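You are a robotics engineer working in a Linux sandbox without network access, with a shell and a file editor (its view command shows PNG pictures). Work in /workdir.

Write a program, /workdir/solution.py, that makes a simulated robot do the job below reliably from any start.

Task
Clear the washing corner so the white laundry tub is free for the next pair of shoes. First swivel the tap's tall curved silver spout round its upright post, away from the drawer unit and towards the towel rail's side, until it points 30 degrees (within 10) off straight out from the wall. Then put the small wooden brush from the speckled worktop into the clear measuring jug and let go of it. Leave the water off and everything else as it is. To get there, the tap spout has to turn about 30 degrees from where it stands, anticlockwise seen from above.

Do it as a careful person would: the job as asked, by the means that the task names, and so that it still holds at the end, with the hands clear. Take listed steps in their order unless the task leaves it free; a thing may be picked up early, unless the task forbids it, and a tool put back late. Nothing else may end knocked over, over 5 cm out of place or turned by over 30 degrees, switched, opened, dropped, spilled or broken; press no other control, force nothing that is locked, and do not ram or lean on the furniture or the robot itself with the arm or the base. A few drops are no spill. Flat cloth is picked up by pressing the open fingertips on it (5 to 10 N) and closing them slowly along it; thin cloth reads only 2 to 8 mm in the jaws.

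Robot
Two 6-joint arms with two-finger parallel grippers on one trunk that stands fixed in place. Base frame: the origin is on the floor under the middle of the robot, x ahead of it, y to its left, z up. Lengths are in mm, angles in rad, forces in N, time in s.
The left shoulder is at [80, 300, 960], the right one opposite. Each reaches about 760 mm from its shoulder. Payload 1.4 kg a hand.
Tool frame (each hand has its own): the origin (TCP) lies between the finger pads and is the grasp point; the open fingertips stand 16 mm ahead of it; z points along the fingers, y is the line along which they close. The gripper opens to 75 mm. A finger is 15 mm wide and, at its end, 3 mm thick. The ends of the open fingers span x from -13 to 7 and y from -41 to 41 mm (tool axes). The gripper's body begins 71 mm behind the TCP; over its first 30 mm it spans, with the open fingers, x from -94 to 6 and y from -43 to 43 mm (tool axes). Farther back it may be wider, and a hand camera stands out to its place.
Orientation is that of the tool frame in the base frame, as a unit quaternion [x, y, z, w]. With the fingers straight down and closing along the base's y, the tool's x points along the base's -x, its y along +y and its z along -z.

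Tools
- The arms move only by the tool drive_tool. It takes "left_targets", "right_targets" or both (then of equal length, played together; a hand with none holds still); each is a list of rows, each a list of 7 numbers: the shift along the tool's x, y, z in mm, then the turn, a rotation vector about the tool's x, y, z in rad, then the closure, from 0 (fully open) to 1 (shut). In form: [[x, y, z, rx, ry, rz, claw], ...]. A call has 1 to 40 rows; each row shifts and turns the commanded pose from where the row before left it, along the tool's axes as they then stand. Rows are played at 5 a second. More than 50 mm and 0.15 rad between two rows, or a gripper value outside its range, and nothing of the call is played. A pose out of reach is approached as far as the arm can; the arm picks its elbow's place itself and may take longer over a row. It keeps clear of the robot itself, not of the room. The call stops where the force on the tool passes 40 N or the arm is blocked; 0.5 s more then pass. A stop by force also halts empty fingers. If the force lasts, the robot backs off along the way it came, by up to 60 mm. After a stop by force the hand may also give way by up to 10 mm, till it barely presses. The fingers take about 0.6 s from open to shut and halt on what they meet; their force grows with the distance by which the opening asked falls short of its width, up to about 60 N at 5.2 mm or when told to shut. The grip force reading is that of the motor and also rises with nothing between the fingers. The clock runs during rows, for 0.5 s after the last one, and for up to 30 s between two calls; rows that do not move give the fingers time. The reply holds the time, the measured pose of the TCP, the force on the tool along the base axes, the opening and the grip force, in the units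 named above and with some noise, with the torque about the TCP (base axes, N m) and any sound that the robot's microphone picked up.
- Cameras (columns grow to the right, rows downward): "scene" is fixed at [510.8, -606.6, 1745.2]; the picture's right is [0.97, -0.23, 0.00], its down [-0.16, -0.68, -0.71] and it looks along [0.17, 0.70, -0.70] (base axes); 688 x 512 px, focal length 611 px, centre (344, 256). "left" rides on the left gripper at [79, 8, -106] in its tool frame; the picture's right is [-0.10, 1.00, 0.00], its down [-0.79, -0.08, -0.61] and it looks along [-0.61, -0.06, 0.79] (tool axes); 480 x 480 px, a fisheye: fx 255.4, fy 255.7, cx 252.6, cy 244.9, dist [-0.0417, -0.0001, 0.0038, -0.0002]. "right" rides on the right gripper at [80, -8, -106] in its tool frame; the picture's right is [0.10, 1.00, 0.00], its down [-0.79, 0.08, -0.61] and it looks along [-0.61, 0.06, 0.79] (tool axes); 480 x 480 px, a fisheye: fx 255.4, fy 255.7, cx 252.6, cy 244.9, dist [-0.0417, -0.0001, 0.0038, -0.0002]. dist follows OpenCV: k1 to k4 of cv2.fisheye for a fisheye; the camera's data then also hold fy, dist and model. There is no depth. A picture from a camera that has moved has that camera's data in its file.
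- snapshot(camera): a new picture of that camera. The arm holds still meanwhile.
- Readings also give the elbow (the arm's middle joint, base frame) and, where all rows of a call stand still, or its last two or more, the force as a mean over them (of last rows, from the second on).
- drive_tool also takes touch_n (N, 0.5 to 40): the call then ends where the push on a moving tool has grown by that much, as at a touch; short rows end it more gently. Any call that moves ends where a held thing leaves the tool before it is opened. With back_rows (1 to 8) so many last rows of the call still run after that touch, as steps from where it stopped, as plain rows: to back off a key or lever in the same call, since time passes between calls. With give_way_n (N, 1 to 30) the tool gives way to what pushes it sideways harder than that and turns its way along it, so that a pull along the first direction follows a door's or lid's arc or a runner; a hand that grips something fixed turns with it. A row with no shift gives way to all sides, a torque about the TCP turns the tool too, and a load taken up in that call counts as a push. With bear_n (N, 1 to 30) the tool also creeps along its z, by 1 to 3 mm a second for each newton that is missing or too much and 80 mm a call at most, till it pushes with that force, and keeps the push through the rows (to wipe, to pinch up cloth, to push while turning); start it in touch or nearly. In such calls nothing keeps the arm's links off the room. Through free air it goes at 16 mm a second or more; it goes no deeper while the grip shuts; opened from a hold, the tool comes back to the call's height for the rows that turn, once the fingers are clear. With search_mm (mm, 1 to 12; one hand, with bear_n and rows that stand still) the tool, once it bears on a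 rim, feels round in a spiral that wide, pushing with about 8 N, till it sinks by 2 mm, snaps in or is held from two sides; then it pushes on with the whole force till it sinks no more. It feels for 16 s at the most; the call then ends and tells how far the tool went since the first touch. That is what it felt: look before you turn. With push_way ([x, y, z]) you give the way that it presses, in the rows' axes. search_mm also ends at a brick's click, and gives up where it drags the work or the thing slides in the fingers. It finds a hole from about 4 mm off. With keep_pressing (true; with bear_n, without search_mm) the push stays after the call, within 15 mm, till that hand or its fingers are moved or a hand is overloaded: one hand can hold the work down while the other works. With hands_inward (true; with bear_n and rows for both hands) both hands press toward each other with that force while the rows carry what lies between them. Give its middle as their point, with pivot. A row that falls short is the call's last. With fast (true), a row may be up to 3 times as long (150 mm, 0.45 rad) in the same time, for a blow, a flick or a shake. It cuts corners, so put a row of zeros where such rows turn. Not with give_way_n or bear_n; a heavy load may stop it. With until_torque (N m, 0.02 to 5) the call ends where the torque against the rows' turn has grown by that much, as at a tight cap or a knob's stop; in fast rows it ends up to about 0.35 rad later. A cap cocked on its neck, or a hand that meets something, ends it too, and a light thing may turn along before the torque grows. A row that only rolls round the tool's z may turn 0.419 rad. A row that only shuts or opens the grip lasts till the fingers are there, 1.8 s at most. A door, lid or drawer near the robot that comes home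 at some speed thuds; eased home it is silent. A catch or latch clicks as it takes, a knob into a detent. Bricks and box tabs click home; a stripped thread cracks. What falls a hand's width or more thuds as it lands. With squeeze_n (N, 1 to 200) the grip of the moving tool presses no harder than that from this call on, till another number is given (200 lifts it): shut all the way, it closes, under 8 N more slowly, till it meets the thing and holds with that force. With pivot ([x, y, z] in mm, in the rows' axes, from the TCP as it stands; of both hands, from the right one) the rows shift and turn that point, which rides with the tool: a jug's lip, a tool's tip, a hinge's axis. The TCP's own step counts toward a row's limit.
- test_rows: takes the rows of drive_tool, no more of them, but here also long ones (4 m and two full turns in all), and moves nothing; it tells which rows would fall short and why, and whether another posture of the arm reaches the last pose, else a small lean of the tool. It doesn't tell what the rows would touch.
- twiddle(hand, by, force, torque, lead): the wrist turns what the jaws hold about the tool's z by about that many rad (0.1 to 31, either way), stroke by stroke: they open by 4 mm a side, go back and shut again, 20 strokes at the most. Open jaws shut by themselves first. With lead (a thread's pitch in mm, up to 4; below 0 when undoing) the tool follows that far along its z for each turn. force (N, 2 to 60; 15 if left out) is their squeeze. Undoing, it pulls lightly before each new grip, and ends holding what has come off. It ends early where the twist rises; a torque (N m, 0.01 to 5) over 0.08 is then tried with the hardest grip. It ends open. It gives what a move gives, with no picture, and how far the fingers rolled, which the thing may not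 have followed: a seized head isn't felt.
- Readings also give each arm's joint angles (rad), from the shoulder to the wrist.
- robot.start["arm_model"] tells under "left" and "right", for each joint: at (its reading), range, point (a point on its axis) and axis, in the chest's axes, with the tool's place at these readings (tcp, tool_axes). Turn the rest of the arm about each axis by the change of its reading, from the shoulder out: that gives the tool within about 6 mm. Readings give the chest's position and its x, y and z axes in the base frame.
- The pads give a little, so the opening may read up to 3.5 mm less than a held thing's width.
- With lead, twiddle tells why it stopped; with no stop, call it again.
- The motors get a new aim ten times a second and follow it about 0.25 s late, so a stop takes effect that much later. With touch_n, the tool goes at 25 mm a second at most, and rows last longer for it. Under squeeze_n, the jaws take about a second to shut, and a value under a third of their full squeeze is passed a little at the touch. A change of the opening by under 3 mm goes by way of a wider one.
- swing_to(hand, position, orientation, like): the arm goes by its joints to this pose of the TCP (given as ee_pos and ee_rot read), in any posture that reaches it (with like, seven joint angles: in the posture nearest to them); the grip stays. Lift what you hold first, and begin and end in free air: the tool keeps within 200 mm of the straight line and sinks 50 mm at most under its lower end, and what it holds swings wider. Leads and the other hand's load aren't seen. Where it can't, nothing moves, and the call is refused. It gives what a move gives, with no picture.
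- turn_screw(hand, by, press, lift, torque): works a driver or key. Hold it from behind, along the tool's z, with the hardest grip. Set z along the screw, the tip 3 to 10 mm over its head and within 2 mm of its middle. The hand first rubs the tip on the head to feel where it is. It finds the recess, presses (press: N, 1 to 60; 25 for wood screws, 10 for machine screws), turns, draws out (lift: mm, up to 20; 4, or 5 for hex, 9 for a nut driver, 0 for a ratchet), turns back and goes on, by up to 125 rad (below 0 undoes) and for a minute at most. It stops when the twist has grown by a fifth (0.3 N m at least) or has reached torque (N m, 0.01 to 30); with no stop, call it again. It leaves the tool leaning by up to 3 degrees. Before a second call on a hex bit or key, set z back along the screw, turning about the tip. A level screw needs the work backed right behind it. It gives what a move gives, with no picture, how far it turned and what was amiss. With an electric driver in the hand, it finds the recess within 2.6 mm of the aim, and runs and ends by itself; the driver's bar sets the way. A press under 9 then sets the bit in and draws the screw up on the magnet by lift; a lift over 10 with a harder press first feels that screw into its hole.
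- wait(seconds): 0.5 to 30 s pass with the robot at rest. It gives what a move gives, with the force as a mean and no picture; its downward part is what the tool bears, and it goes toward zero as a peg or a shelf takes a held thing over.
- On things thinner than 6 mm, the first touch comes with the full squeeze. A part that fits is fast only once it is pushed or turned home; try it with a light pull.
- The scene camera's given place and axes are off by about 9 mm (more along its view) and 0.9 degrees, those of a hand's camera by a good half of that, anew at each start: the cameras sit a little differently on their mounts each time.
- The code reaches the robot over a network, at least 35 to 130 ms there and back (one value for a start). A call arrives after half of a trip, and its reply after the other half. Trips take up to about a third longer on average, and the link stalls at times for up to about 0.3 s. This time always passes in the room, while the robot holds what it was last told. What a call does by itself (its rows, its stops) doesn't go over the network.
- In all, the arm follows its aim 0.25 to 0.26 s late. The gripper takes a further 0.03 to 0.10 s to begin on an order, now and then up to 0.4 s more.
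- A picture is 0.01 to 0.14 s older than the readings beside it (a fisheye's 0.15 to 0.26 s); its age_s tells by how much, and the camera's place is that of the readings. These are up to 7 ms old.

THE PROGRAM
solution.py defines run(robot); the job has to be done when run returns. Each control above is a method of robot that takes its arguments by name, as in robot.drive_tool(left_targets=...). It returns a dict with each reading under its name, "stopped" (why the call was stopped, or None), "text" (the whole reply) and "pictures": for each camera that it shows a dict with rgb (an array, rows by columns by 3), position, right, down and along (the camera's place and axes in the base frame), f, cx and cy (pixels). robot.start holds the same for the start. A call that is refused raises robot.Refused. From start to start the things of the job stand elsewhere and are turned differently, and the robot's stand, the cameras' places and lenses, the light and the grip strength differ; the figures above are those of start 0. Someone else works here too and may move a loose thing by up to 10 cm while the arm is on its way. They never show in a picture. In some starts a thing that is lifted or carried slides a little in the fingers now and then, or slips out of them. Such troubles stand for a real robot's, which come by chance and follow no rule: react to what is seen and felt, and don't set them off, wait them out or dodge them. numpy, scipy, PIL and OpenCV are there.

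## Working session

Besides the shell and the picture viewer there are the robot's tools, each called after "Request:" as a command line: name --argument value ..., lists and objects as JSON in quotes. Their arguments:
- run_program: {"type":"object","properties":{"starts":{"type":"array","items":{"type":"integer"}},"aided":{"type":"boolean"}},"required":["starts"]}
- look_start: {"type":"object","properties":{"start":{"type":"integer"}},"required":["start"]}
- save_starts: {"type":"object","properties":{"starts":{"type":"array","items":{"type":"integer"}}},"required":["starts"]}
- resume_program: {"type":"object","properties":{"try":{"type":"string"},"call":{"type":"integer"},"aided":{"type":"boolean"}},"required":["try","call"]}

Start 0 reads:
time_s: 0.0
left_ee_pos: [397.4, 300.2, 884.9]
left_ee_rot: [0.004, 1.0, 0.003, 0.002]
left_wrist_force: [-1.1, 0.2, -0.6]
left_ft_torque: [0.01, 0.0, 0.02]
left_opening: 75.0
left_grip_force: 0.1
left_joint angles: [0.003, 0.466, 0.0, 1.628, 1.044, 1.578, -0.005]
left_elbow: [197.9, 299.0, 1196.0]
right_ee_pos: [396.3, -300.2, 884.2]
right_ee_rot: [-0.001, 1.0, 0.004, -0.002]
right_wrist_force: [-0.3, -0.8, -1.1]
right_ft_torque: [0.0, -0.01, -0.01]
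right_opening: 75.0
right_grip_force: 0.0
right_joint angles: [-0.003, 0.468, 0.0, 1.628, 1.047, 1.564, -0.003]
right_elbow: [198.9, -300.1, 1196.0]
chest position: [-0.0, -0.0, 959.9]
chest axes: [[1.0, 0.0, 0.0], [0.0, 1.0, 0.0], [0.0, 0.0, 1.0]]
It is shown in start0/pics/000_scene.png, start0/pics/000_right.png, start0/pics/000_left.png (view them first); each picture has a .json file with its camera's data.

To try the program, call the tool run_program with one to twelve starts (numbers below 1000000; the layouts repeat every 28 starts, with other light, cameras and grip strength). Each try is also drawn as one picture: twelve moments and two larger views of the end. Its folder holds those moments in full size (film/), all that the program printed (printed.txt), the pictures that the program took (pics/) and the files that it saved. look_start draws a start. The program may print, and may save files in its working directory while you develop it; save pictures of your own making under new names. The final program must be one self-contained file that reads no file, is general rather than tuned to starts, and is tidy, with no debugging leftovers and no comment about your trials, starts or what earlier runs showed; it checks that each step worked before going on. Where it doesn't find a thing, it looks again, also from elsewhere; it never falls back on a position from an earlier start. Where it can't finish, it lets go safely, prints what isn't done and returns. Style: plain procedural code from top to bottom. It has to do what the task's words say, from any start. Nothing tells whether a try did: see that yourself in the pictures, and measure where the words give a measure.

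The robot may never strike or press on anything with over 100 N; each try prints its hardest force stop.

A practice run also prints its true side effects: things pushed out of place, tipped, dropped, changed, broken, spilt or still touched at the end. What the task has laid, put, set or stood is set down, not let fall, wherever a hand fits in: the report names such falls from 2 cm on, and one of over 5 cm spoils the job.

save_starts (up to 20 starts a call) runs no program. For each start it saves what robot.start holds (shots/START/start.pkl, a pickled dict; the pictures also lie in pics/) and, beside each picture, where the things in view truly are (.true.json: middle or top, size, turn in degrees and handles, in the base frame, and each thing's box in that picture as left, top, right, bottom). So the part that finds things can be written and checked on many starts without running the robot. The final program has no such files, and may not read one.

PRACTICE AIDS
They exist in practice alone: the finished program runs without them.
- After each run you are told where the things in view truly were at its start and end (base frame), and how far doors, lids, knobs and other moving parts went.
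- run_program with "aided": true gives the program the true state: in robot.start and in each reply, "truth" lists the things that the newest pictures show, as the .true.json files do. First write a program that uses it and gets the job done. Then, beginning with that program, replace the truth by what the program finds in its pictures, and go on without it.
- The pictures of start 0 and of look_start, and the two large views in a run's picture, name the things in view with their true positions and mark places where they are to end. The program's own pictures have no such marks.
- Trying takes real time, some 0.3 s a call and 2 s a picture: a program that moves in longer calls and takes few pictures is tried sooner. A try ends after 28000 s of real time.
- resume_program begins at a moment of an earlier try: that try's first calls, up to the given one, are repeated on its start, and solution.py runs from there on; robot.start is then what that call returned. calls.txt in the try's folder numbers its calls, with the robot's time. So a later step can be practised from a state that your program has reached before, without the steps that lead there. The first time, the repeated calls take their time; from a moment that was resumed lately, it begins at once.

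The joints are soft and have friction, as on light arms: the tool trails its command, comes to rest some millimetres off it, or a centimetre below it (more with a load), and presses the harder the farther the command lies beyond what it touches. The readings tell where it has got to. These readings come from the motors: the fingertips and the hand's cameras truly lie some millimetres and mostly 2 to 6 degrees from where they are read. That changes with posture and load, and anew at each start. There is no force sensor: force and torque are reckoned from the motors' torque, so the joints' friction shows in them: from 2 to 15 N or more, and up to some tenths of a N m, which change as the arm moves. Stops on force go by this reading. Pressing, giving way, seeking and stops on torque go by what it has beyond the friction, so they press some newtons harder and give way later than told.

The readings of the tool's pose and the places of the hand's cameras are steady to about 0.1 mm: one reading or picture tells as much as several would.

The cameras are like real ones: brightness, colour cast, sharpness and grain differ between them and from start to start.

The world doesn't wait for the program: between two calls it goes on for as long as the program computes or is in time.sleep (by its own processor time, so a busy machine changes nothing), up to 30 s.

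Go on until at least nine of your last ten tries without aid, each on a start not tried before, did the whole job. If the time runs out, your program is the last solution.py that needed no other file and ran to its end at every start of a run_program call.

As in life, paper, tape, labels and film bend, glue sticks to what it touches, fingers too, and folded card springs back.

```bash
cd /workdir; ls -laR . | head -50; for f in start0/pics/*.json; do echo $f; cat $f; echo; done; nproc; free -g; python3 -c "import sys; print(sys.version)"; pip list 2>/dev/null
```

```text
.:
total 16
drwxr-xr-x  4 agent agent 4096 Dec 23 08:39 .
drwxr-xr-x 22 root  root  4096 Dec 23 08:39 ..
drwxr-xr-x  2 agent agent 4096 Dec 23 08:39 pics
drwxr-xr-x  3 agent agent 4096 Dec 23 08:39 start0

./pics:
total 8
drwxr-xr-x 2 agent agent 4096 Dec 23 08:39 .
drwxr-xr-x 4 agent agent 4096 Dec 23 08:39 ..

./start0:
total 12
drwxr-xr-x 3 agent agent 4096 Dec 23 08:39 .
drwxr-xr-x 4 agent agent 4096 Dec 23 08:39 ..
drwxr-xr-x 2 agent agent 4096 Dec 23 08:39 pics

./start0/pics:
total 1200
drwxr-xr-x 2 agent agent   4096 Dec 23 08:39 .
drwxr-xr-x 3 agent agent   4096 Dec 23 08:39 ..
-rw-r--r-- 1 agent agent    272 Jan  1  1970 000_left.json
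-rw-r--r-- 1 agent agent 350478 Jan  1  1970 000_left.png
-rw-r--r-- 1 agent agent    273 Jan  1  1970 000_right.json
-rw-r--r-- 1 agent agent 341355 Jan  1  1970 000_right.png
-rw-r--r-- 1 agent agent    196 Jan  1  1970 000_scene.json
-rw-r--r-- 1 agent agent 510705 Jan  1  1970 000_scene.png
start0/pics/000_left.json
{"position": [317.3, 307.3, 990.6], "right": [0.1064, 0.9943, 0.0081], "down": [0.7842, -0.0889, 0.614], "along": [0.6112, -0.059, -0.7893], "f": 255.4, "cx": 252.6, "cy": 244.9, "fy": 255.7, "dist": [-0.0417, -0.0001, 0.0038, -0.0002], "model": "fisheye", "age_s": 0.225}
start0/pics/000_right.json
{"position": [317.0, -309.0, 990.5], "right": [-0.099, 0.9951, 0.0066], "down": [0.7894, 0.0745, 0.6093], "along": [0.6059, 0.0655, -0.7929], "f": 255.4, "cx": 252.6, "cy": 244.9, "fy": 255.7, "dist": [-0.0417, -0.0001, 0.0038, -0.0002], "model": "fisheye", "age_s": 0.168}
start0/pics/000_scene.json
{"position": [510.8, -606.6, 1745.2], "right": [0.9727, -0.232, 0.0], "down": [-0.1623, -0.6804, -0.7146], "along": [0.1658, 0.6951, -0.6995], "f": 611.0, "cx": 344.0, "cy": 256.0, "age_s": 0.044}
2
               total        used        free      shared  buff/cache   available
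Mem:               3           0           3           0           0           3
Swap:              0           0           0
3.13.15 (main, Aug  5 2026, 12:25:43) [GCC 15.3.0]
```

View /workdir/start0/pics/000_scene.png

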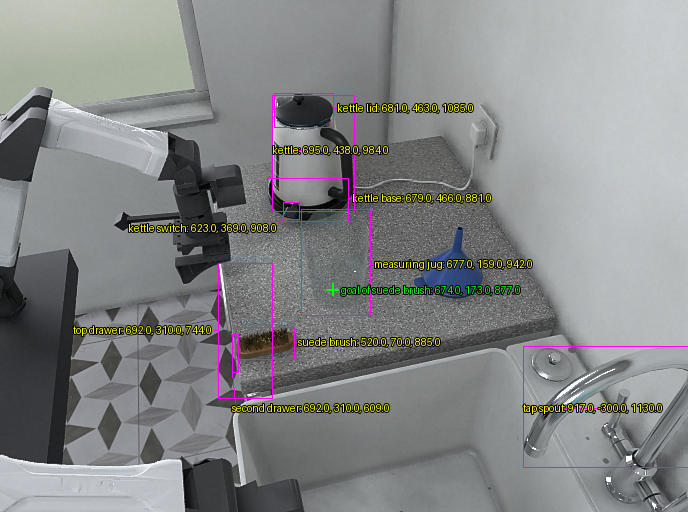

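View /workdir/start0/pics/000_right.png

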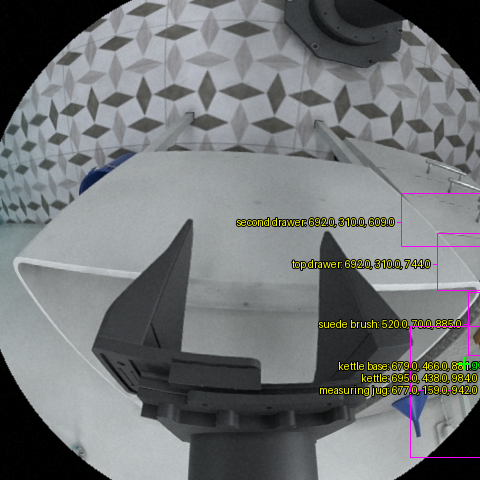

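View /workdir/start0/pics/000_left.png

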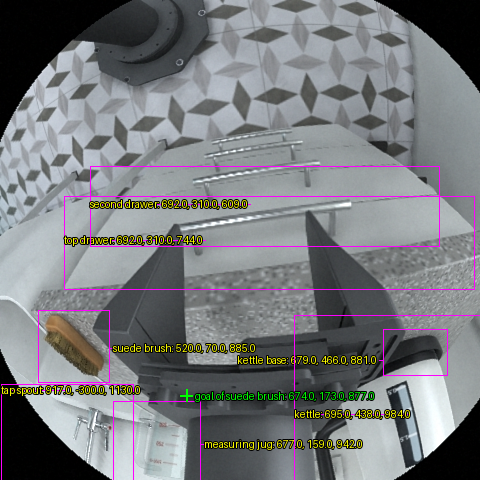

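Request:
save_starts --starts '[0,1,2,3,4,5,6,7,8,9,10,11,12,13,14,15,16,17,18,19]'

```text
shots/0: start.pkl, pics/000_scene.true.json, pics/000_right.true.json, pics/000_left.true.json
shots/1: start.pkl, pics/000_scene.true.json, pics/000_right.true.json, pics/000_left.true.json
shots/2: start.pkl, pics/000_scene.true.json, pics/000_right.true.json, pics/000_left.true.json
shots/3: start.pkl, pics/000_scene.true.json, pics/000_right.true.json, pics/000_left.true.json
shots/4: start.pkl, pics/000_scene.true.json, pics/000_right.true.json, pics/000_left.true.json
shots/5: start.pkl, pics/000_scene.true.json, pics/000_right.true.json, pics/000_left.true.json
shots/6: start.pkl, pics/000_scene.true.json, pics/000_right.true.json, pics/000_left.true.json
shots/7: start.pkl, pics/000_scene.true.json, pics/000_right.true.json, pics/000_left.true.json
shots/8: start.pkl, pics/000_scene.true.json, pics/000_right.true.json, pics/000_left.true.json
shots/9: start.pkl, pics/000_scene.true.json, pics/000_right.true.json, pics/000_left.true.json
shots/10: start.pkl, pics/000_scene.true.json, pics/000_right.true.json, pics/000_left.true.json
shots/11: start.pkl, pics/000_scene.true.json, pics/000_right.true.json, pics/000_left.true.json
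shots/12: start.pkl, pics/000_scene.true.json, pics/000_right.true.json, pics/000_left.true.json
shots/13: start.pkl, pics/000_scene.true.json, pics/000_right.true.json, pics/000_left.true.json
shots/14: start.pkl, pics/000_scene.true.json, pics/000_right.true.json, pics/000_left.true.json
shots/15: start.pkl, pics/000_scene.true.json, pics/000_right.true.json, pics/000_left.true.json
shots/16: start.pkl, pics/000_scene.true.json, pics/000_right.true.json, pics/000_left.true.json
shots/17: start.pkl, pics/000_scene.true.json, pics/000_right.true.json, pics/000_left.true.json
shots/18: start.pkl, pics/000_scene.true.json, pics/000_right.true.json, pics/000_left.true.json
shots/19: start.pkl, pics/000_scene.true.json, pics/000_right.true.json, pics/000_left.true.json
```

```bash
cd /workdir; ls -R shots/0; cat shots/0/pics/000_scene.true.json; echo; python3 -c "
import pickle
s=pickle.load(open('shots/0/start.pkl','rb'))
for k,v in s.items():
    if k=='pictures':
        for c,p in v.items(): print(c,{a:(b.shape if a=='rgb' else b) for a,b in p.items()})
    else: print(k,':',v)
import numpy, scipy, cv2, PIL
print(numpy.__version__, scipy.__version__, cv2.__version__, PIL.__version__)
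"
```

```text
shots/0:
pics
start.pkl

shots/0/pics:
000_left.json
000_left.png
000_left.true.json
000_right.json
000_right.png
000_right.true.json
000_scene.json
000_scene.png
000_scene.true.json
{"time_s": 0.0, "things": [{"name": "tap spout", "centre": [917.0, -300.0, 1130.0], "handles": [[805.0, -300.0, 1093.0]], "moves": "turns", "axis": [0.0, 0.0, 1.0], "pivot": [995.0, -300.0, 950.0], "now": 0.0, "shut_open": [0.0, 60.0], "box": [523, 346, 688, 467]}, {"name": "suede brush", "centre": [520.0, 70.0, 885.0], "size": [100.0, 34.0, 31.0], "yaw": -180.0, "tilt": 0, "foot_top_z": [870.0, 901.0], "box": [235, 327, 294, 359]}, {"name": "measuring jug", "centre": [677.0, 159.0, 942.0], "size": [173.0, 120.0, 145.0], "yaw": -77.0, "tilt": 0, "foot_top_z": [870.0, 1015.0], "handles": [[695.0, 80.0, 950.0]], "box": [301, 209, 370, 315]}, {"name": "kettle switch", "centre": [623.0, 369.0, 908.0], "handles": [[621.0, 365.0, 912.0]], "moves": "turns", "axis": [0.87, -0.5, 0.0], "pivot": [643.0, 403.0, 908.0], "now": 0.0, "shut_open": [0.0, 14.0], "box": [283, 202, 299, 219]}, {"name": "kettle base", "centre": [679.0, 466.0, 881.0], "size": [179.0, 179.0, 23.0], "yaw": -60.0, "tilt": 0, "foot_top_z": [870.0, 893.0], "box": [267, 178, 348, 221]}, {"name": "top drawer", "centre": [692.0, 310.0, 744.0], "handles": [[460.0, 310.0, 761.0]], "moves": "slides", "axis": [-1.0, 0.0, 0.0], "now": 0.0, "shut_open": [0.0, 445.0], "box": [218, 263, 272, 398]}, {"name": "kettle", "centre": [695.0, 438.0, 984.0], "size": [219.0, 156.0, 196.0], "yaw": -60.0, "tilt": 0, "foot_top_z": [886.0, 1082.0], "handles": [[742.0, 357.0, 999.0]], "box": [272, 95, 354, 211]}, {"name": "kettle lid", "centre": [681.0, 463.0, 1085.0], "handles": [[673.0, 477.0, 1108.0]], "moves": "turns", "axis": [0.87, 0.5, 0.0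], "pivot": [710.0, 412.0, 1085.0], "now": -0.0, "shut_open": [0.0, 82.0], "box": [274, 93, 333, 127]}, {"name": "second drawer", "centre": [692.0, 310.0, 609.0], "handles": [[460.0, 310.0, 625.0]], "moves": "slides", "axis": [-1.0, 0.0, 0.0], "now": 0.0, "shut_open": [0.0, 445.0], "box": [232, 334, 238, 372]}]}
stopped : None
text : time_s: 0.0
left_ee_pos: [397.4, 300.2, 884.9]
left_ee_rot: [0.004, 1.0, 0.003, 0.002]
left_wrist_force: [-1.1, 0.2, -0.6]
left_ft_torque: [0.01, 0.0, 0.02]
left_opening: 75.0
left_grip_force: 0.1
left_joint angles: [0.003, 0.466, 0.0, 1.628, 1.044, 1.578, -0.005]
left_elbow: [197.9, 299.0, 1196.0]
right_ee_pos: [396.3, -300.2, 884.2]
right_ee_rot: [-0.001, 1.0, 0.004, -0.002]
right_wrist_force: [-0.3, -0.8, -1.1]
right_ft_torque: [0.0, -0.01, -0.01]
right_opening: 75.0
right_grip_force: 0.0
right_joint angles: [-0.003, 0.468, 0.0, 1.628, 1.047, 1.564, -0.003]
right_elbow: [198.9, -300.1, 1196.0]
chest position: [-0.0, -0.0, 959.9]
chest axes: [[1.0, 0.0, 0.0], [0.0, 1.0, 0.0], [0.0, 0.0, 1.0]]
time_s : 0.0
left_ee_pos : [397.4, 300.2, 884.9]
left_ee_rot : [0.004, 1.0, 0.003, 0.002]
left_wrist_force : [-1.1, 0.2, -0.6]
left_ft_torque : [0.01, 0.0, 0.02]
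left_opening : 75.0
left_grip_force : 0.1
left_joint angles : [0.003, 0.466, 0.0, 1.628, 1.044, 1.578, -0.005]
left_elbow : [197.9, 299.0, 1196.0]
right_ee_pos : [396.3, -300.2, 884.2]
right_ee_rot : [-0.001, 1.0, 0.004, -0.002]
right_wrist_force : [-0.3, -0.8, -1.1]
right_ft_torque : [0.0, -0.01, -0.01]
right_opening : 75.0
right_grip_force : 0.0
right_joint angles : [-0.003, 0.468, 0.0, 1.628, 1.047, 1.564, -0.003]
right_elbow : [198.9, -300.1, 1196.0]
chest position : [-0.0, -0.0, 959.9]
chest axes : [[1.0, 0.0, 0.0], [0.0, 1.0, 0.0], [0.0, 0.0, 1.0]]
scene {'position': array([ 510.8, -606.6, 1745.2]), 'right': array([ 0.9727, -0.232 ,  0.    ]), 'down': array([-0.1623, -0.6804, -0.7146]), 'along': array([ 0.1658,  0.6951, -0.6995]), 'f': 611.0, 'cx': 344.0, 'cy': 256.0, 'age_s': 0.044, 'rgb': (512, 688, 3)}
right {'position': array([ 317. , -309. ,  990.5]), 'right': array([-0.099 ,  0.9951,  0.0066]), 'down': array([0.7894, 0.0745, 0.6093]), 'along': array([ 0.6059,  0.0655, -0.7929]), 'f': 255.4, 'cx': 252.6, 'cy': 244.9, 'fy': 255.7, 'dist': array([-0.0417, -0.0001,  0.0038, -0.0002]), 'model': 'fisheye', 'age_s': 0.168, 'rgb': (480, 480, 3)}
left {'position': array([317.3, 307.3, 990.6]), 'right': array([0.1064, 0.9943, 0.0081]), 'down': array([ 0.7842, -0.0889,  0.614 ]), 'along': array([ 0.6112, -0.059 , -0.7893]), 'f': 255.4, 'cx': 252.6, 'cy': 244.9, 'fy': 255.7, 'dist': array([-0.0417, -0.0001,  0.0038, -0.0002]), 'model': 'fisheye', 'age_s': 0.225, 'rgb': (480, 480, 3)}
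arm_model : {'left': {'at': [0.00401, 0.4653, 0.0, 1.62874, 1.04406, 1.5783, -0.00506], 'range': [[-2.58309, 3.01942], [-1.53589, 2.05949], [0.0, 0.0], [0.03491, 3.05433], [-1.53589, 1.53589], [0.03491, 3.10669], [-2.05949, 2.05949]], 'point': [[60.0, 300.0, -40.9], [80.0, 299.9, 0.0], [80.0, 299.9, 0.0], [198.5, 299.4, 235.9], [440.7, 298.5, 165.5], [480.4, 298.3, 91.6], [441.1, 298.7, 56.2]], 'axis': [[0.0, 0.0, -1.0], [0.004, 1.0, 0.0], [0.0, 0.0, 0.0], [0.004, 1.0, 0.0], [0.004, 1.0, 0.0], [1.0, -0.004, 0.0035], [-0.0035, -0.0074, 1.0]], 'slides': [False, False, False, False, False, False, False], 'tcp': [397.5, 300.1, -75.0], 'tool_axes': [[-1.0, 0.0091, -0.0035], [0.0091, 0.9999, 0.0075], [0.0035, 0.0074, -1.0]]}, 'right': {'at': [-0.00279, 0.4681, 0.0, 1.62909, 1.04772, 1.56469, -0.00419], 'range': [[-2.58309, 3.01942], [-1.53589, 2.05949], [0.0, 0.0], [0.03491, 3.05433], [-1.53589, 1.53589], [0.03491, 3.10669], [-2.05949, 2.05949]], 'point': [[60.0, -300.0, -40.9], [80.0, -300.0, 0.0], [80.0, -300.0, 0.0], [199.1, -300.4, 235.6], [441.1, -301.0, 164.4], [480.3, -301.1, 90.2], [440.7, -300.8, 55.1]], 'axis': [[0.0, 0.0, 1.0], [0.0027, 1.0, 0.0], [0.0, 0.0, 0.0], [0.0027, 1.0, 0.0], [0.0027, 1.0, 0.0], [-1.0, 0.0027, 0.0035], [-0.0035, 0.0062, -1.0]], 'slides': [False, False, False, False, False, False, False], 'tcp': [396.3, -300.1, -75.8], 'tool_axes': [[-1.0, -0.0014, 0.0035], [-0.0014, 1.0, 0.0062], [-0.0035, 0.0062, -1.0]]}}
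2.3.5 1.16.1 4.12.0 12.3.0
```

Request:
save_starts --starts '[20,21,22,23,24,25,26,27,28,29,30,31,32,33,34,35,36,37,38,39]'

```text
shots/20: start.pkl, pics/000_scene.true.json, pics/000_right.true.json, pics/000_left.true.json
shots/21: start.pkl, pics/000_scene.true.json, pics/000_right.true.json, pics/000_left.true.json
shots/22: start.pkl, pics/000_scene.true.json, pics/000_right.true.json, pics/000_left.true.json
shots/23: start.pkl, pics/000_scene.true.json, pics/000_right.true.json, pics/000_left.true.json
shots/24: start.pkl, pics/000_scene.true.json, pics/000_right.true.json, pics/000_left.true.json
shots/25: start.pkl, pics/000_scene.true.json, pics/000_right.true.json, pics/000_left.true.json
shots/26: start.pkl, pics/000_scene.true.json, pics/000_right.true.json, pics/000_left.true.json
shots/27: start.pkl, pics/000_scene.true.json, pics/000_right.true.json, pics/000_left.true.json
shots/28: start.pkl, pics/000_scene.true.json, pics/000_right.true.json, pics/000_left.true.json
shots/29: start.pkl, pics/000_scene.true.json, pics/000_right.true.json, pics/000_left.true.json
shots/30: start.pkl, pics/000_scene.true.json, pics/000_right.true.json, pics/000_left.true.json
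shots/31: start.pkl, pics/000_scene.true.json, pics/000_right.true.json, pics/000_left.true.json
shots/32: start.pkl, pics/000_scene.true.json, pics/000_right.true.json, pics/000_left.true.json
shots/33: start.pkl, pics/000_scene.true.json, pics/000_right.true.json, pics/000_left.true.json
shots/34: start.pkl, pics/000_scene.true.json, pics/000_right.true.json, pics/000_left.true.json
shots/35: start.pkl, pics/000_scene.true.json, pics/000_right.true.json, pics/000_left.true.json
shots/36: start.pkl, pics/000_scene.true.json, pics/000_right.true.json, pics/000_left.true.json
shots/37: start.pkl, pics/000_scene.true.json, pics/000_right.true.json, pics/000_left.true.json
shots/38: start.pkl, pics/000_scene.true.json, pics/000_right.true.json, pics/000_left.true.json
shots/39: start.pkl, pics/000_scene.true.json, pics/000_right.true.json, pics/000_left.true.json
```

```bash
cd /workdir; cat > summ.py <<'E'
import json,pickle,glob
import numpy as np
from PIL import Image, ImageDraw
for s in range(40):
    T={}
    for c in ['scene','left','right']:
        for t in json.load(open(f'shots/{s}/pics/000_{c}.true.json'))['things']:
            T.setdefault(t['name'],t)
    st=pickle.load(open(f'shots/{s}/start.pkl','rb'))
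    tp=T.get('tap spout',{}); b=T.get('suede brush',{}); j=T.get('measuring jug',{}); k=T.get('kettle',{}); d=T.get('top drawer',{})
    print(s,'tap',tp.get('pivot'),tp.get('handles'),tp.get('now'),'| br',b.get('centre'),b.get('yaw'),b.get('size'),'| jug',j.get('centre'),j.get('yaw'),'| ket',k.get('centre'),'| dr',d.get('centre'),d.get('axis'), [n for n in T if n not in ('tap spout','suede brush','measuring jug','kettle','top drawer','kettle lid','kettle base','kettle switch','second drawer')], st['pictures']['scene']['position'], st['pictures']['scene']['f'], st['chest position'])
for g in range(0,40,12):
    W=Image.new('RGB',(688*4*3//4,512*3*3//4))
    for i in range(12):
        s=g+i
        if s>=40: break
        im=Image.fromarray(pickle.load(open(f'shots/{s}/start.pkl','rb'))['pictures']['scene']['rgb']).resize((516,384))
        ImageDraw.Draw(im).text((5,5),str(s),fill=(255,0,0))
        W.paste(im,((i%4)*516,(i//4)*384))
    W.save(f'pics/m{g}.png')
E
python3 summ.py
```

```text
0 tap [995.0, -300.0, 950.0] [[805.0, -300.0, 1093.0]] 0.0 | br [520.0, 70.0, 885.0] -180.0 [100.0, 34.0, 31.0] | jug [677.0, 159.0, 942.0] -77.0 | ket [695.0, 438.0, 984.0] | dr [692.0, 310.0, 744.0] [-1.0, 0.0, 0.0] [] [ 510.8 -606.6 1745.2] 611.0 [-0.0, -0.0, 959.9]
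1 tap [995.0, -300.0, 950.0] [[805.0, -300.0, 1093.0]] 0.0 | br [506.0, 140.0, 885.0] 90.0 [100.0, 34.0, 31.0] | jug [705.0, 151.0, 942.0] -132.0 | ket [695.0, 438.0, 984.0] | dr [692.0, 310.0, 744.0] [-1.0, 0.0, 0.0] [] [ 226.5 -627.3 2115. ] 683.6 [0.0, -0.1, 960.1]
2 tap [995.0, -300.0, 950.0] [[805.0, -300.0, 1093.0]] 0.0 | br [520.0, 70.0, 885.0] -180.0 [100.0, 34.0, 31.0] | jug [602.0, 188.0, 942.0] 22.0 | ket [695.0, 438.0, 984.0] | dr [692.0, 310.0, 744.0] [-1.0, 0.0, 0.0] [] [ 285.5 -632.4 1641.6] 481.8 [-0.1, -0.1, 959.9]
3 tap [995.0, -350.0, 950.0] [[805.0, -350.0, 1093.0]] 0.0 | br [520.0, 20.0, 885.0] -180.0 [100.0, 34.0, 31.0] | jug [627.0, 151.0, 942.0] 161.0 | ket [695.0, 388.0, 984.0] | dr [692.0, 260.0, 744.0] [-1.0, 0.0, 0.0] [] [  70.2 -552.4 1613.6] 517.9 [-0.2, 0.0, 960.0]
4 tap [995.0, -250.0, 950.0] [[805.0, -250.0, 1093.0]] 0.0 | br [520.0, 120.0, 885.0] -180.0 [100.0, 34.0, 31.0] | jug [654.0, 227.0, 942.0] 97.0 | ket [695.0, 488.0, 984.0] | dr [692.0, 360.0, 744.0] [-1.0, 0.0, 0.0] [] [ 138.5 -446.3 1703.1] 634.3 [-0.1, 0.1, 960.0]
5 tap [995.0, -300.0, 950.0] [[805.0, -300.0, 1093.0]] 0.0 | br [520.0, 70.0, 885.0] -180.0 [100.0, 34.0, 31.0] | jug [701.0, 211.0, 942.0] -10.0 | ket [695.0, 438.0, 984.0] | dr [692.0, 310.0, 744.0] [-1.0, 0.0, 0.0] [] [ 855.5  557.9 1745.4] 509.6 [0.1, -0.1, 960.3]
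6 tap [995.0, -300.0, 950.0] [[805.0, -300.0, 1093.0]] 0.0 | br [505.0, 120.0, 885.0] 152.0 [100.0, 34.0, 31.0] | jug [708.0, 115.0, 942.0] -94.0 | ket [695.0, 438.0, 984.0] | dr [692.0, 310.0, 744.0] [-1.0, 0.0, 0.0] [] [ 204.5 -644.8 1584. ] 486.6 [0.1, -0.0, 960.0]
7 tap [995.0, -350.0, 950.0] [[805.0, -350.0, 1093.0]] 0.0 | br [503.0, 87.0, 885.0] -89.0 [100.0, 34.0, 31.0] | jug [696.0, 39.0, 942.0] 54.0 | ket [695.0, 388.0, 984.0] | dr [692.0, 260.0, 744.0] [-1.0, 0.0, 0.0] [] [ 257.7 -510.2 1799. ] 550.2 [-0.2, 0.0, 960.1]
8 tap [995.0, -250.0, 950.0] [[805.0, -250.0, 1093.0]] 0.0 | br [522.0, 171.0, 885.0] -16.0 [100.0, 34.0, 31.0] | jug [730.0, 232.0, 942.0] -82.0 | ket [695.0, 488.0, 984.0] | dr [692.0, 360.0, 744.0] [-1.0, 0.0, 0.0] [] [ 880.3 -667.8 1586.3] 607.1 [0.1, 0.1, 960.0]
9 tap [995.0, -300.0, 950.0] [[805.0, -300.0, 1093.0]] 0.0 | br [520.0, 70.0, 885.0] -180.0 [100.0, 34.0, 31.0] | jug [722.0, 167.0, 942.0] -87.0 | ket [695.0, 438.0, 984.0] | dr [692.0, 310.0, 744.0] [-1.0, 0.0, 0.0] [] [ 211.2  550.7 1679.6] 445.8 [0.0, -0.1, 960.1]
10 tap [995.0, -250.0, 950.0] [[805.0, -250.0, 1093.0]] 0.0 | br [652.0, 102.0, 885.0] -1.0 [100.0, 34.0, 31.0] | jug [704.0, 220.0, 942.0] 18.0 | ket [695.0, 488.0, 984.0] | dr [692.0, 360.0, 744.0] [-1.0, 0.0, 0.0] [] [ 573.2 -558.4 1810.8] 669.0 [0.1, -0.1, 960.0]
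11 tap [995.0, -350.0, 950.0] [[805.0, -350.0, 1093.0]] 0.0 | br [521.0, 119.0, 885.0] -76.0 [100.0, 34.0, 31.0] | jug [668.0, 43.0, 942.0] 99.0 | ket [695.0, 388.0, 984.0] | dr [692.0, 260.0, 744.0] [-1.0, 0.0, 0.0] [] [ 113.  -503.3 1697.6] 537.2 [-0.1, -0.0, 959.9]
12 tap [995.0, -300.0, 950.0] [[805.0, -300.0, 1093.0]] 0.0 | br [526.0, 198.0, 885.0] 105.0 [100.0, 34.0, 31.0] | jug [699.0, 83.0, 942.0] 135.0 | ket [695.0, 438.0, 984.0] | dr [692.0, 310.0, 744.0] [-1.0, 0.0, 0.0] [] [ 273.  -479.7 1773.6] 501.2 [0.1, 0.1, 960.1]
13 tap [995.0, -300.0, 950.0] [[805.0, -300.0, 1093.0]] 0.0 | br [520.0, 70.0, 885.0] -180.0 [100.0, 34.0, 31.0] | jug [728.0, 104.0, 942.0] 92.0 | ket [695.0, 438.0, 984.0] | dr [692.0, 310.0, 744.0] [-1.0, 0.0, 0.0] [] [ -56.2 -666.8 1915.3] 698.5 [-0.0, -0.2, 960.0]
14 tap [995.0, -350.0, 950.0] [[805.0, -350.0, 1093.0]] 0.0 | br [520.0, 20.0, 885.0] -180.0 [100.0, 34.0, 31.0] | jug [691.0, 37.0, 942.0] -27.0 | ket [695.0, 388.0, 984.0] | dr [692.0, 260.0, 744.0] [-1.0, 0.0, 0.0] [] [ 409.5  598.3 1728.2] 656.9 [0.2, 0.1, 959.9]
15 tap [995.0, -300.0, 950.0] [[805.0, -300.0, 1093.0]] 0.0 | br [520.0, 70.0, 885.0] -180.0 [100.0, 34.0, 31.0] | jug [642.0, 200.0, 942.0] -12.0 | ket [695.0, 438.0, 984.0] | dr [692.0, 310.0, 744.0] [-1.0, 0.0, 0.0] [] [  45.  -488.9 1596.2] 497.6 [-0.0, -0.0, 960.1]
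16 tap [995.0, -300.0, 950.0] [[805.0, -300.0, 1093.0]] 0.0 | br [520.0, 70.0, 885.0] -180.0 [100.0, 34.0, 31.0] | jug [681.0, 190.0, 942.0] 107.0 | ket [695.0, 438.0, 984.0] | dr [692.0, 310.0, 744.0] [-1.0, 0.0, 0.0] [] [  58.2 -691.4 1977.9] 678.5 [0.0, 0.0, 960.1]
17 tap [995.0, -300.0, 950.0] [[805.0, -300.0, 1093.0]] 0.0 | br [539.0, 57.0, 885.0] -5.0 [100.0, 34.0, 31.0] | jug [600.0, 197.0, 942.0] 29.0 | ket [695.0, 438.0, 984.0] | dr [692.0, 310.0, 744.0] [-1.0, 0.0, 0.0] [] [ 158.3 -417.6 1736.9] 577.3 [0.1, -0.0, 959.9]
18 tap [995.0, -300.0, 950.0] [[805.0, -300.0, 1093.0]] 0.0 | br [563.0, 40.0, 885.0] -4.0 [100.0, 34.0, 31.0] | jug [555.0, 174.0, 942.0] 179.0 | ket [695.0, 438.0, 984.0] | dr [692.0, 310.0, 744.0] [-1.0, 0.0, 0.0] [] [ -49.9 -578.7 1963.6] 703.4 [-0.1, 0.1, 959.9]
19 tap [995.0, -300.0, 950.0] [[805.0, -300.0, 1093.0]] 0.0 | br [508.0, 203.0, 885.0] -40.0 [100.0, 34.0, 31.0] | jug [679.0, 190.0, 942.0] -7.0 | ket [695.0, 438.0, 984.0] | dr [692.0, 310.0, 744.0] [-1.0, 0.0, 0.0] [] [ 118.9 -897.9 1819.4] 684.7 [-0.1, 0.0, 960.0]
20 tap [995.0, -250.0, 950.0] [[805.0, -250.0, 1093.0]] 0.0 | br [559.0, 209.0, 885.0] -38.0 [100.0, 34.0, 31.0] | jug [689.0, 212.0, 942.0] 85.0 | ket [695.0, 488.0, 984.0] | dr [692.0, 360.0, 744.0] [-1.0, 0.0, 0.0] [] [ 472.8 -499.8 1818.6] 645.3 [-0.1, 0.1, 960.0]
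21 tap [995.0, -250.0, 950.0] [[805.0, -250.0, 1093.0]] 0.0 | br [503.0, 182.0, 885.0] -90.0 [100.0, 34.0, 31.0] | jug [680.0, 238.0, 942.0] -178.0 | ket [695.0, 488.0, 984.0] | dr [692.0, 360.0, 744.0] [-1.0, 0.0, 0.0] [] [ -87.8 -892.2 2268.4] 703.4 [-0.2, 0.0, 960.1]
22 tap [995.0, -300.0, 950.0] [[805.0, -300.0, 1093.0]] 0.0 | br [520.0, 70.0, 885.0] -180.0 [100.0, 34.0, 31.0] | jug [697.0, 100.0, 942.0] -123.0 | ket [695.0, 438.0, 984.0] | dr [692.0, 310.0, 744.0] [-1.0, 0.0, 0.0] [] [  85.9 -841.  1852.1] 693.2 [0.0, 0.1, 960.0]
23 tap [995.0, -300.0, 950.0] [[805.0, -300.0, 1093.0]] 0.0 | br [527.0, 151.0, 885.0] -80.0 [100.0, 34.0, 31.0] | jug [671.0, 144.0, 942.0] 72.0 | ket [695.0, 438.0, 984.0] | dr [692.0, 310.0, 744.0] [-1.0, 0.0, 0.0] [] [ -51.8 -596.3 1967.8] 703.4 [0.0, 0.0, 959.9]
24 tap [995.0, -300.0, 950.0] [[805.0, -300.0, 1093.0]] 0.0 | br [520.0, 70.0, 885.0] -180.0 [100.0, 34.0, 31.0] | jug [631.0, 202.0, 942.0] 22.0 | ket [695.0, 438.0, 984.0] | dr [692.0, 310.0, 744.0] [-1.0, 0.0, 0.0] [] [ 852.9 -702.8 1574.4] 610.8 [0.1, 0.0, 960.0]
25 tap [995.0, -300.0, 950.0] [[805.0, -300.0, 1093.0]] 0.0 | br [536.0, 111.0, 885.0] -70.0 [100.0, 34.0, 31.0] | jug [675.0, 92.0, 942.0] 92.0 | ket [695.0, 438.0, 984.0] | dr [692.0, 310.0, 744.0] [-1.0, 0.0, 0.0] [] [   53.  -1164.7  2102.5] 703.4 [0.0, -0.1, 960.0]
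26 tap [995.0, -250.0, 950.0] [[805.0, -250.0, 1093.0]] 0.0 | br [520.0, 120.0, 885.0] -180.0 [100.0, 34.0, 31.0] | jug [699.0, 243.0, 942.0] -16.0 | ket [695.0, 488.0, 984.0] | dr [692.0, 360.0, 744.0] [-1.0, 0.0, 0.0] [] [ 471.   554.9 1787.2] 540.8 [-0.1, 0.1, 960.0]
27 tap [995.0, -300.0, 950.0] [[805.0, -300.0, 1093.0]] 0.0 | br [508.0, 40.0, 885.0] 168.0 [100.0, 34.0, 31.0] | jug [607.0, 198.0, 942.0] -4.0 | ket [695.0, 438.0, 984.0] | dr [692.0, 310.0, 744.0] [-1.0, 0.0, 0.0] [] [  71.2 -837.1 1858.4] 694.4 [0.1, -0.1, 959.9]
28 tap [995.0, -300.0, 950.0] [[805.0, -300.0, 1093.0]] 0.0 | br [520.0, 70.0, 885.0] -180.0 [100.0, 34.0, 31.0] | jug [677.0, 159.0, 942.0] -77.0 | ket [695.0, 438.0, 984.0] | dr [692.0, 310.0, 744.0] [-1.0, 0.0, 0.0] [] [ 251.  -538.8 1718. ] 474.4 [0.1, -0.0, 960.1]
29 tap [995.0, -300.0, 950.0] [[805.0, -300.0, 1093.0]] 0.0 | br [506.0, 140.0, 885.0] 90.0 [100.0, 34.0, 31.0] | jug [705.0, 151.0, 942.0] -132.0 | ket [695.0, 438.0, 984.0] | dr [692.0, 310.0, 744.0] [-1.0, 0.0, 0.0] [] [ 422.6 -659.4 1680.6] 585.6 [-0.0, 0.2, 960.0]
30 tap [995.0, -300.0, 950.0] [[805.0, -300.0, 1093.0]] 0.0 | br [520.0, 70.0, 885.0] -180.0 [100.0, 34.0, 31.0] | jug [602.0, 188.0, 942.0] 22.0 | ket [695.0, 438.0, 984.0] | dr [692.0, 310.0, 744.0] [-1.0, 0.0, 0.0] [] [ 198.8  438.4 1767.2] 438.2 [-0.1, 0.1, 960.0]
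31 tap [995.0, -350.0, 950.0] [[805.0, -350.0, 1093.0]] 0.0 | br [520.0, 20.0, 885.0] -180.0 [100.0, 34.0, 31.0] | jug [627.0, 151.0, 942.0] 161.0 | ket [695.0, 388.0, 984.0] | dr [692.0, 260.0, 744.0] [-1.0, 0.0, 0.0] [] [ 225.4 -538.9 1748.6] 513.2 [0.2, -0.1, 960.1]
32 tap [995.0, -250.0, 950.0] [[805.0, -250.0, 1093.0]] 0.0 | br [520.0, 120.0, 885.0] -180.0 [100.0, 34.0, 31.0] | jug [654.0, 227.0, 942.0] 97.0 | ket [695.0, 488.0, 984.0] | dr [692.0, 360.0, 744.0] [-1.0, 0.0, 0.0] [] [ 654.1 -492.4 1822.4] 611.9 [0.2, 0.0, 960.0]
33 tap [995.0, -300.0, 950.0] [[805.0, -300.0, 1093.0]] 0.0 | br [520.0, 70.0, 885.0] -180.0 [100.0, 34.0, 31.0] | jug [701.0, 211.0, 942.0] -10.0 | ket [695.0, 438.0, 984.0] | dr [692.0, 310.0, 744.0] [-1.0, 0.0, 0.0] [] [ 560.2 -754.9 1564. ] 621.2 [-0.3, -0.0, 960.0]
34 tap [995.0, -300.0, 950.0] [[805.0, -300.0, 1093.0]] 0.0 | br [505.0, 120.0, 885.0] 152.0 [100.0, 34.0, 31.0] | jug [708.0, 115.0, 942.0] -94.0 | ket [695.0, 438.0, 984.0] | dr [692.0, 310.0, 744.0] [-1.0, 0.0, 0.0] [] [ 427.1 -664.  1676.7] 586.4 [0.0, -0.2, 960.0]
35 tap [995.0, -350.0, 950.0] [[805.0, -350.0, 1093.0]] 0.0 | br [503.0, 87.0, 885.0] -89.0 [100.0, 34.0, 31.0] | jug [696.0, 39.0, 942.0] 54.0 | ket [695.0, 388.0, 984.0] | dr [692.0, 260.0, 744.0] [-1.0, 0.0, 0.0] [] [ 224.5 -766.6 2055.5] 703.4 [0.1, -0.1, 959.9]
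36 tap [995.0, -250.0, 950.0] [[805.0, -250.0, 1093.0]] 0.0 | br [522.0, 171.0, 885.0] -16.0 [100.0, 34.0, 31.0] | jug [730.0, 232.0, 942.0] -82.0 | ket [695.0, 488.0, 984.0] | dr [692.0, 360.0, 744.0] [-1.0, 0.0, 0.0] [] [ 165.5 -531.1 1650.5] 450.4 [0.1, -0.1, 959.8]
37 tap [995.0, -300.0, 950.0] [[805.0, -300.0, 1093.0]] 0.0 | br [520.0, 70.0, 885.0] -180.0 [100.0, 34.0, 31.0] | jug [722.0, 167.0, 942.0] -87.0 | ket [695.0, 438.0, 984.0] | dr [692.0, 310.0, 744.0] [-1.0, 0.0, 0.0] [] [  24.2 -818.4 1832.8] 672.3 [-0.0, 0.0, 960.0]
38 tap [995.0, -250.0, 950.0] [[805.0, -250.0, 1093.0]] 0.0 | br [652.0, 102.0, 885.0] -1.0 [100.0, 34.0, 31.0] | jug [704.0, 220.0, 942.0] 18.0 | ket [695.0, 488.0, 984.0] | dr [692.0, 360.0, 744.0] [-1.0, 0.0, 0.0] [] [ 627.9 -725.7 1638.9] 703.4 [-0.0, 0.1, 959.8]
39 tap [995.0, -350.0, 950.0] [[805.0, -350.0, 1093.0]] 0.0 | br [521.0, 119.0, 885.0] -76.0 [100.0, 34.0, 31.0] | jug [668.0, 43.0, 942.0] 99.0 | ket [695.0, 388.0, 984.0] | dr [692.0, 260.0, 744.0] [-1.0, 0.0, 0.0] [] [ 339.8 -741.5 1586.7] 531.5 [0.1, -0.0, 960.0]
```

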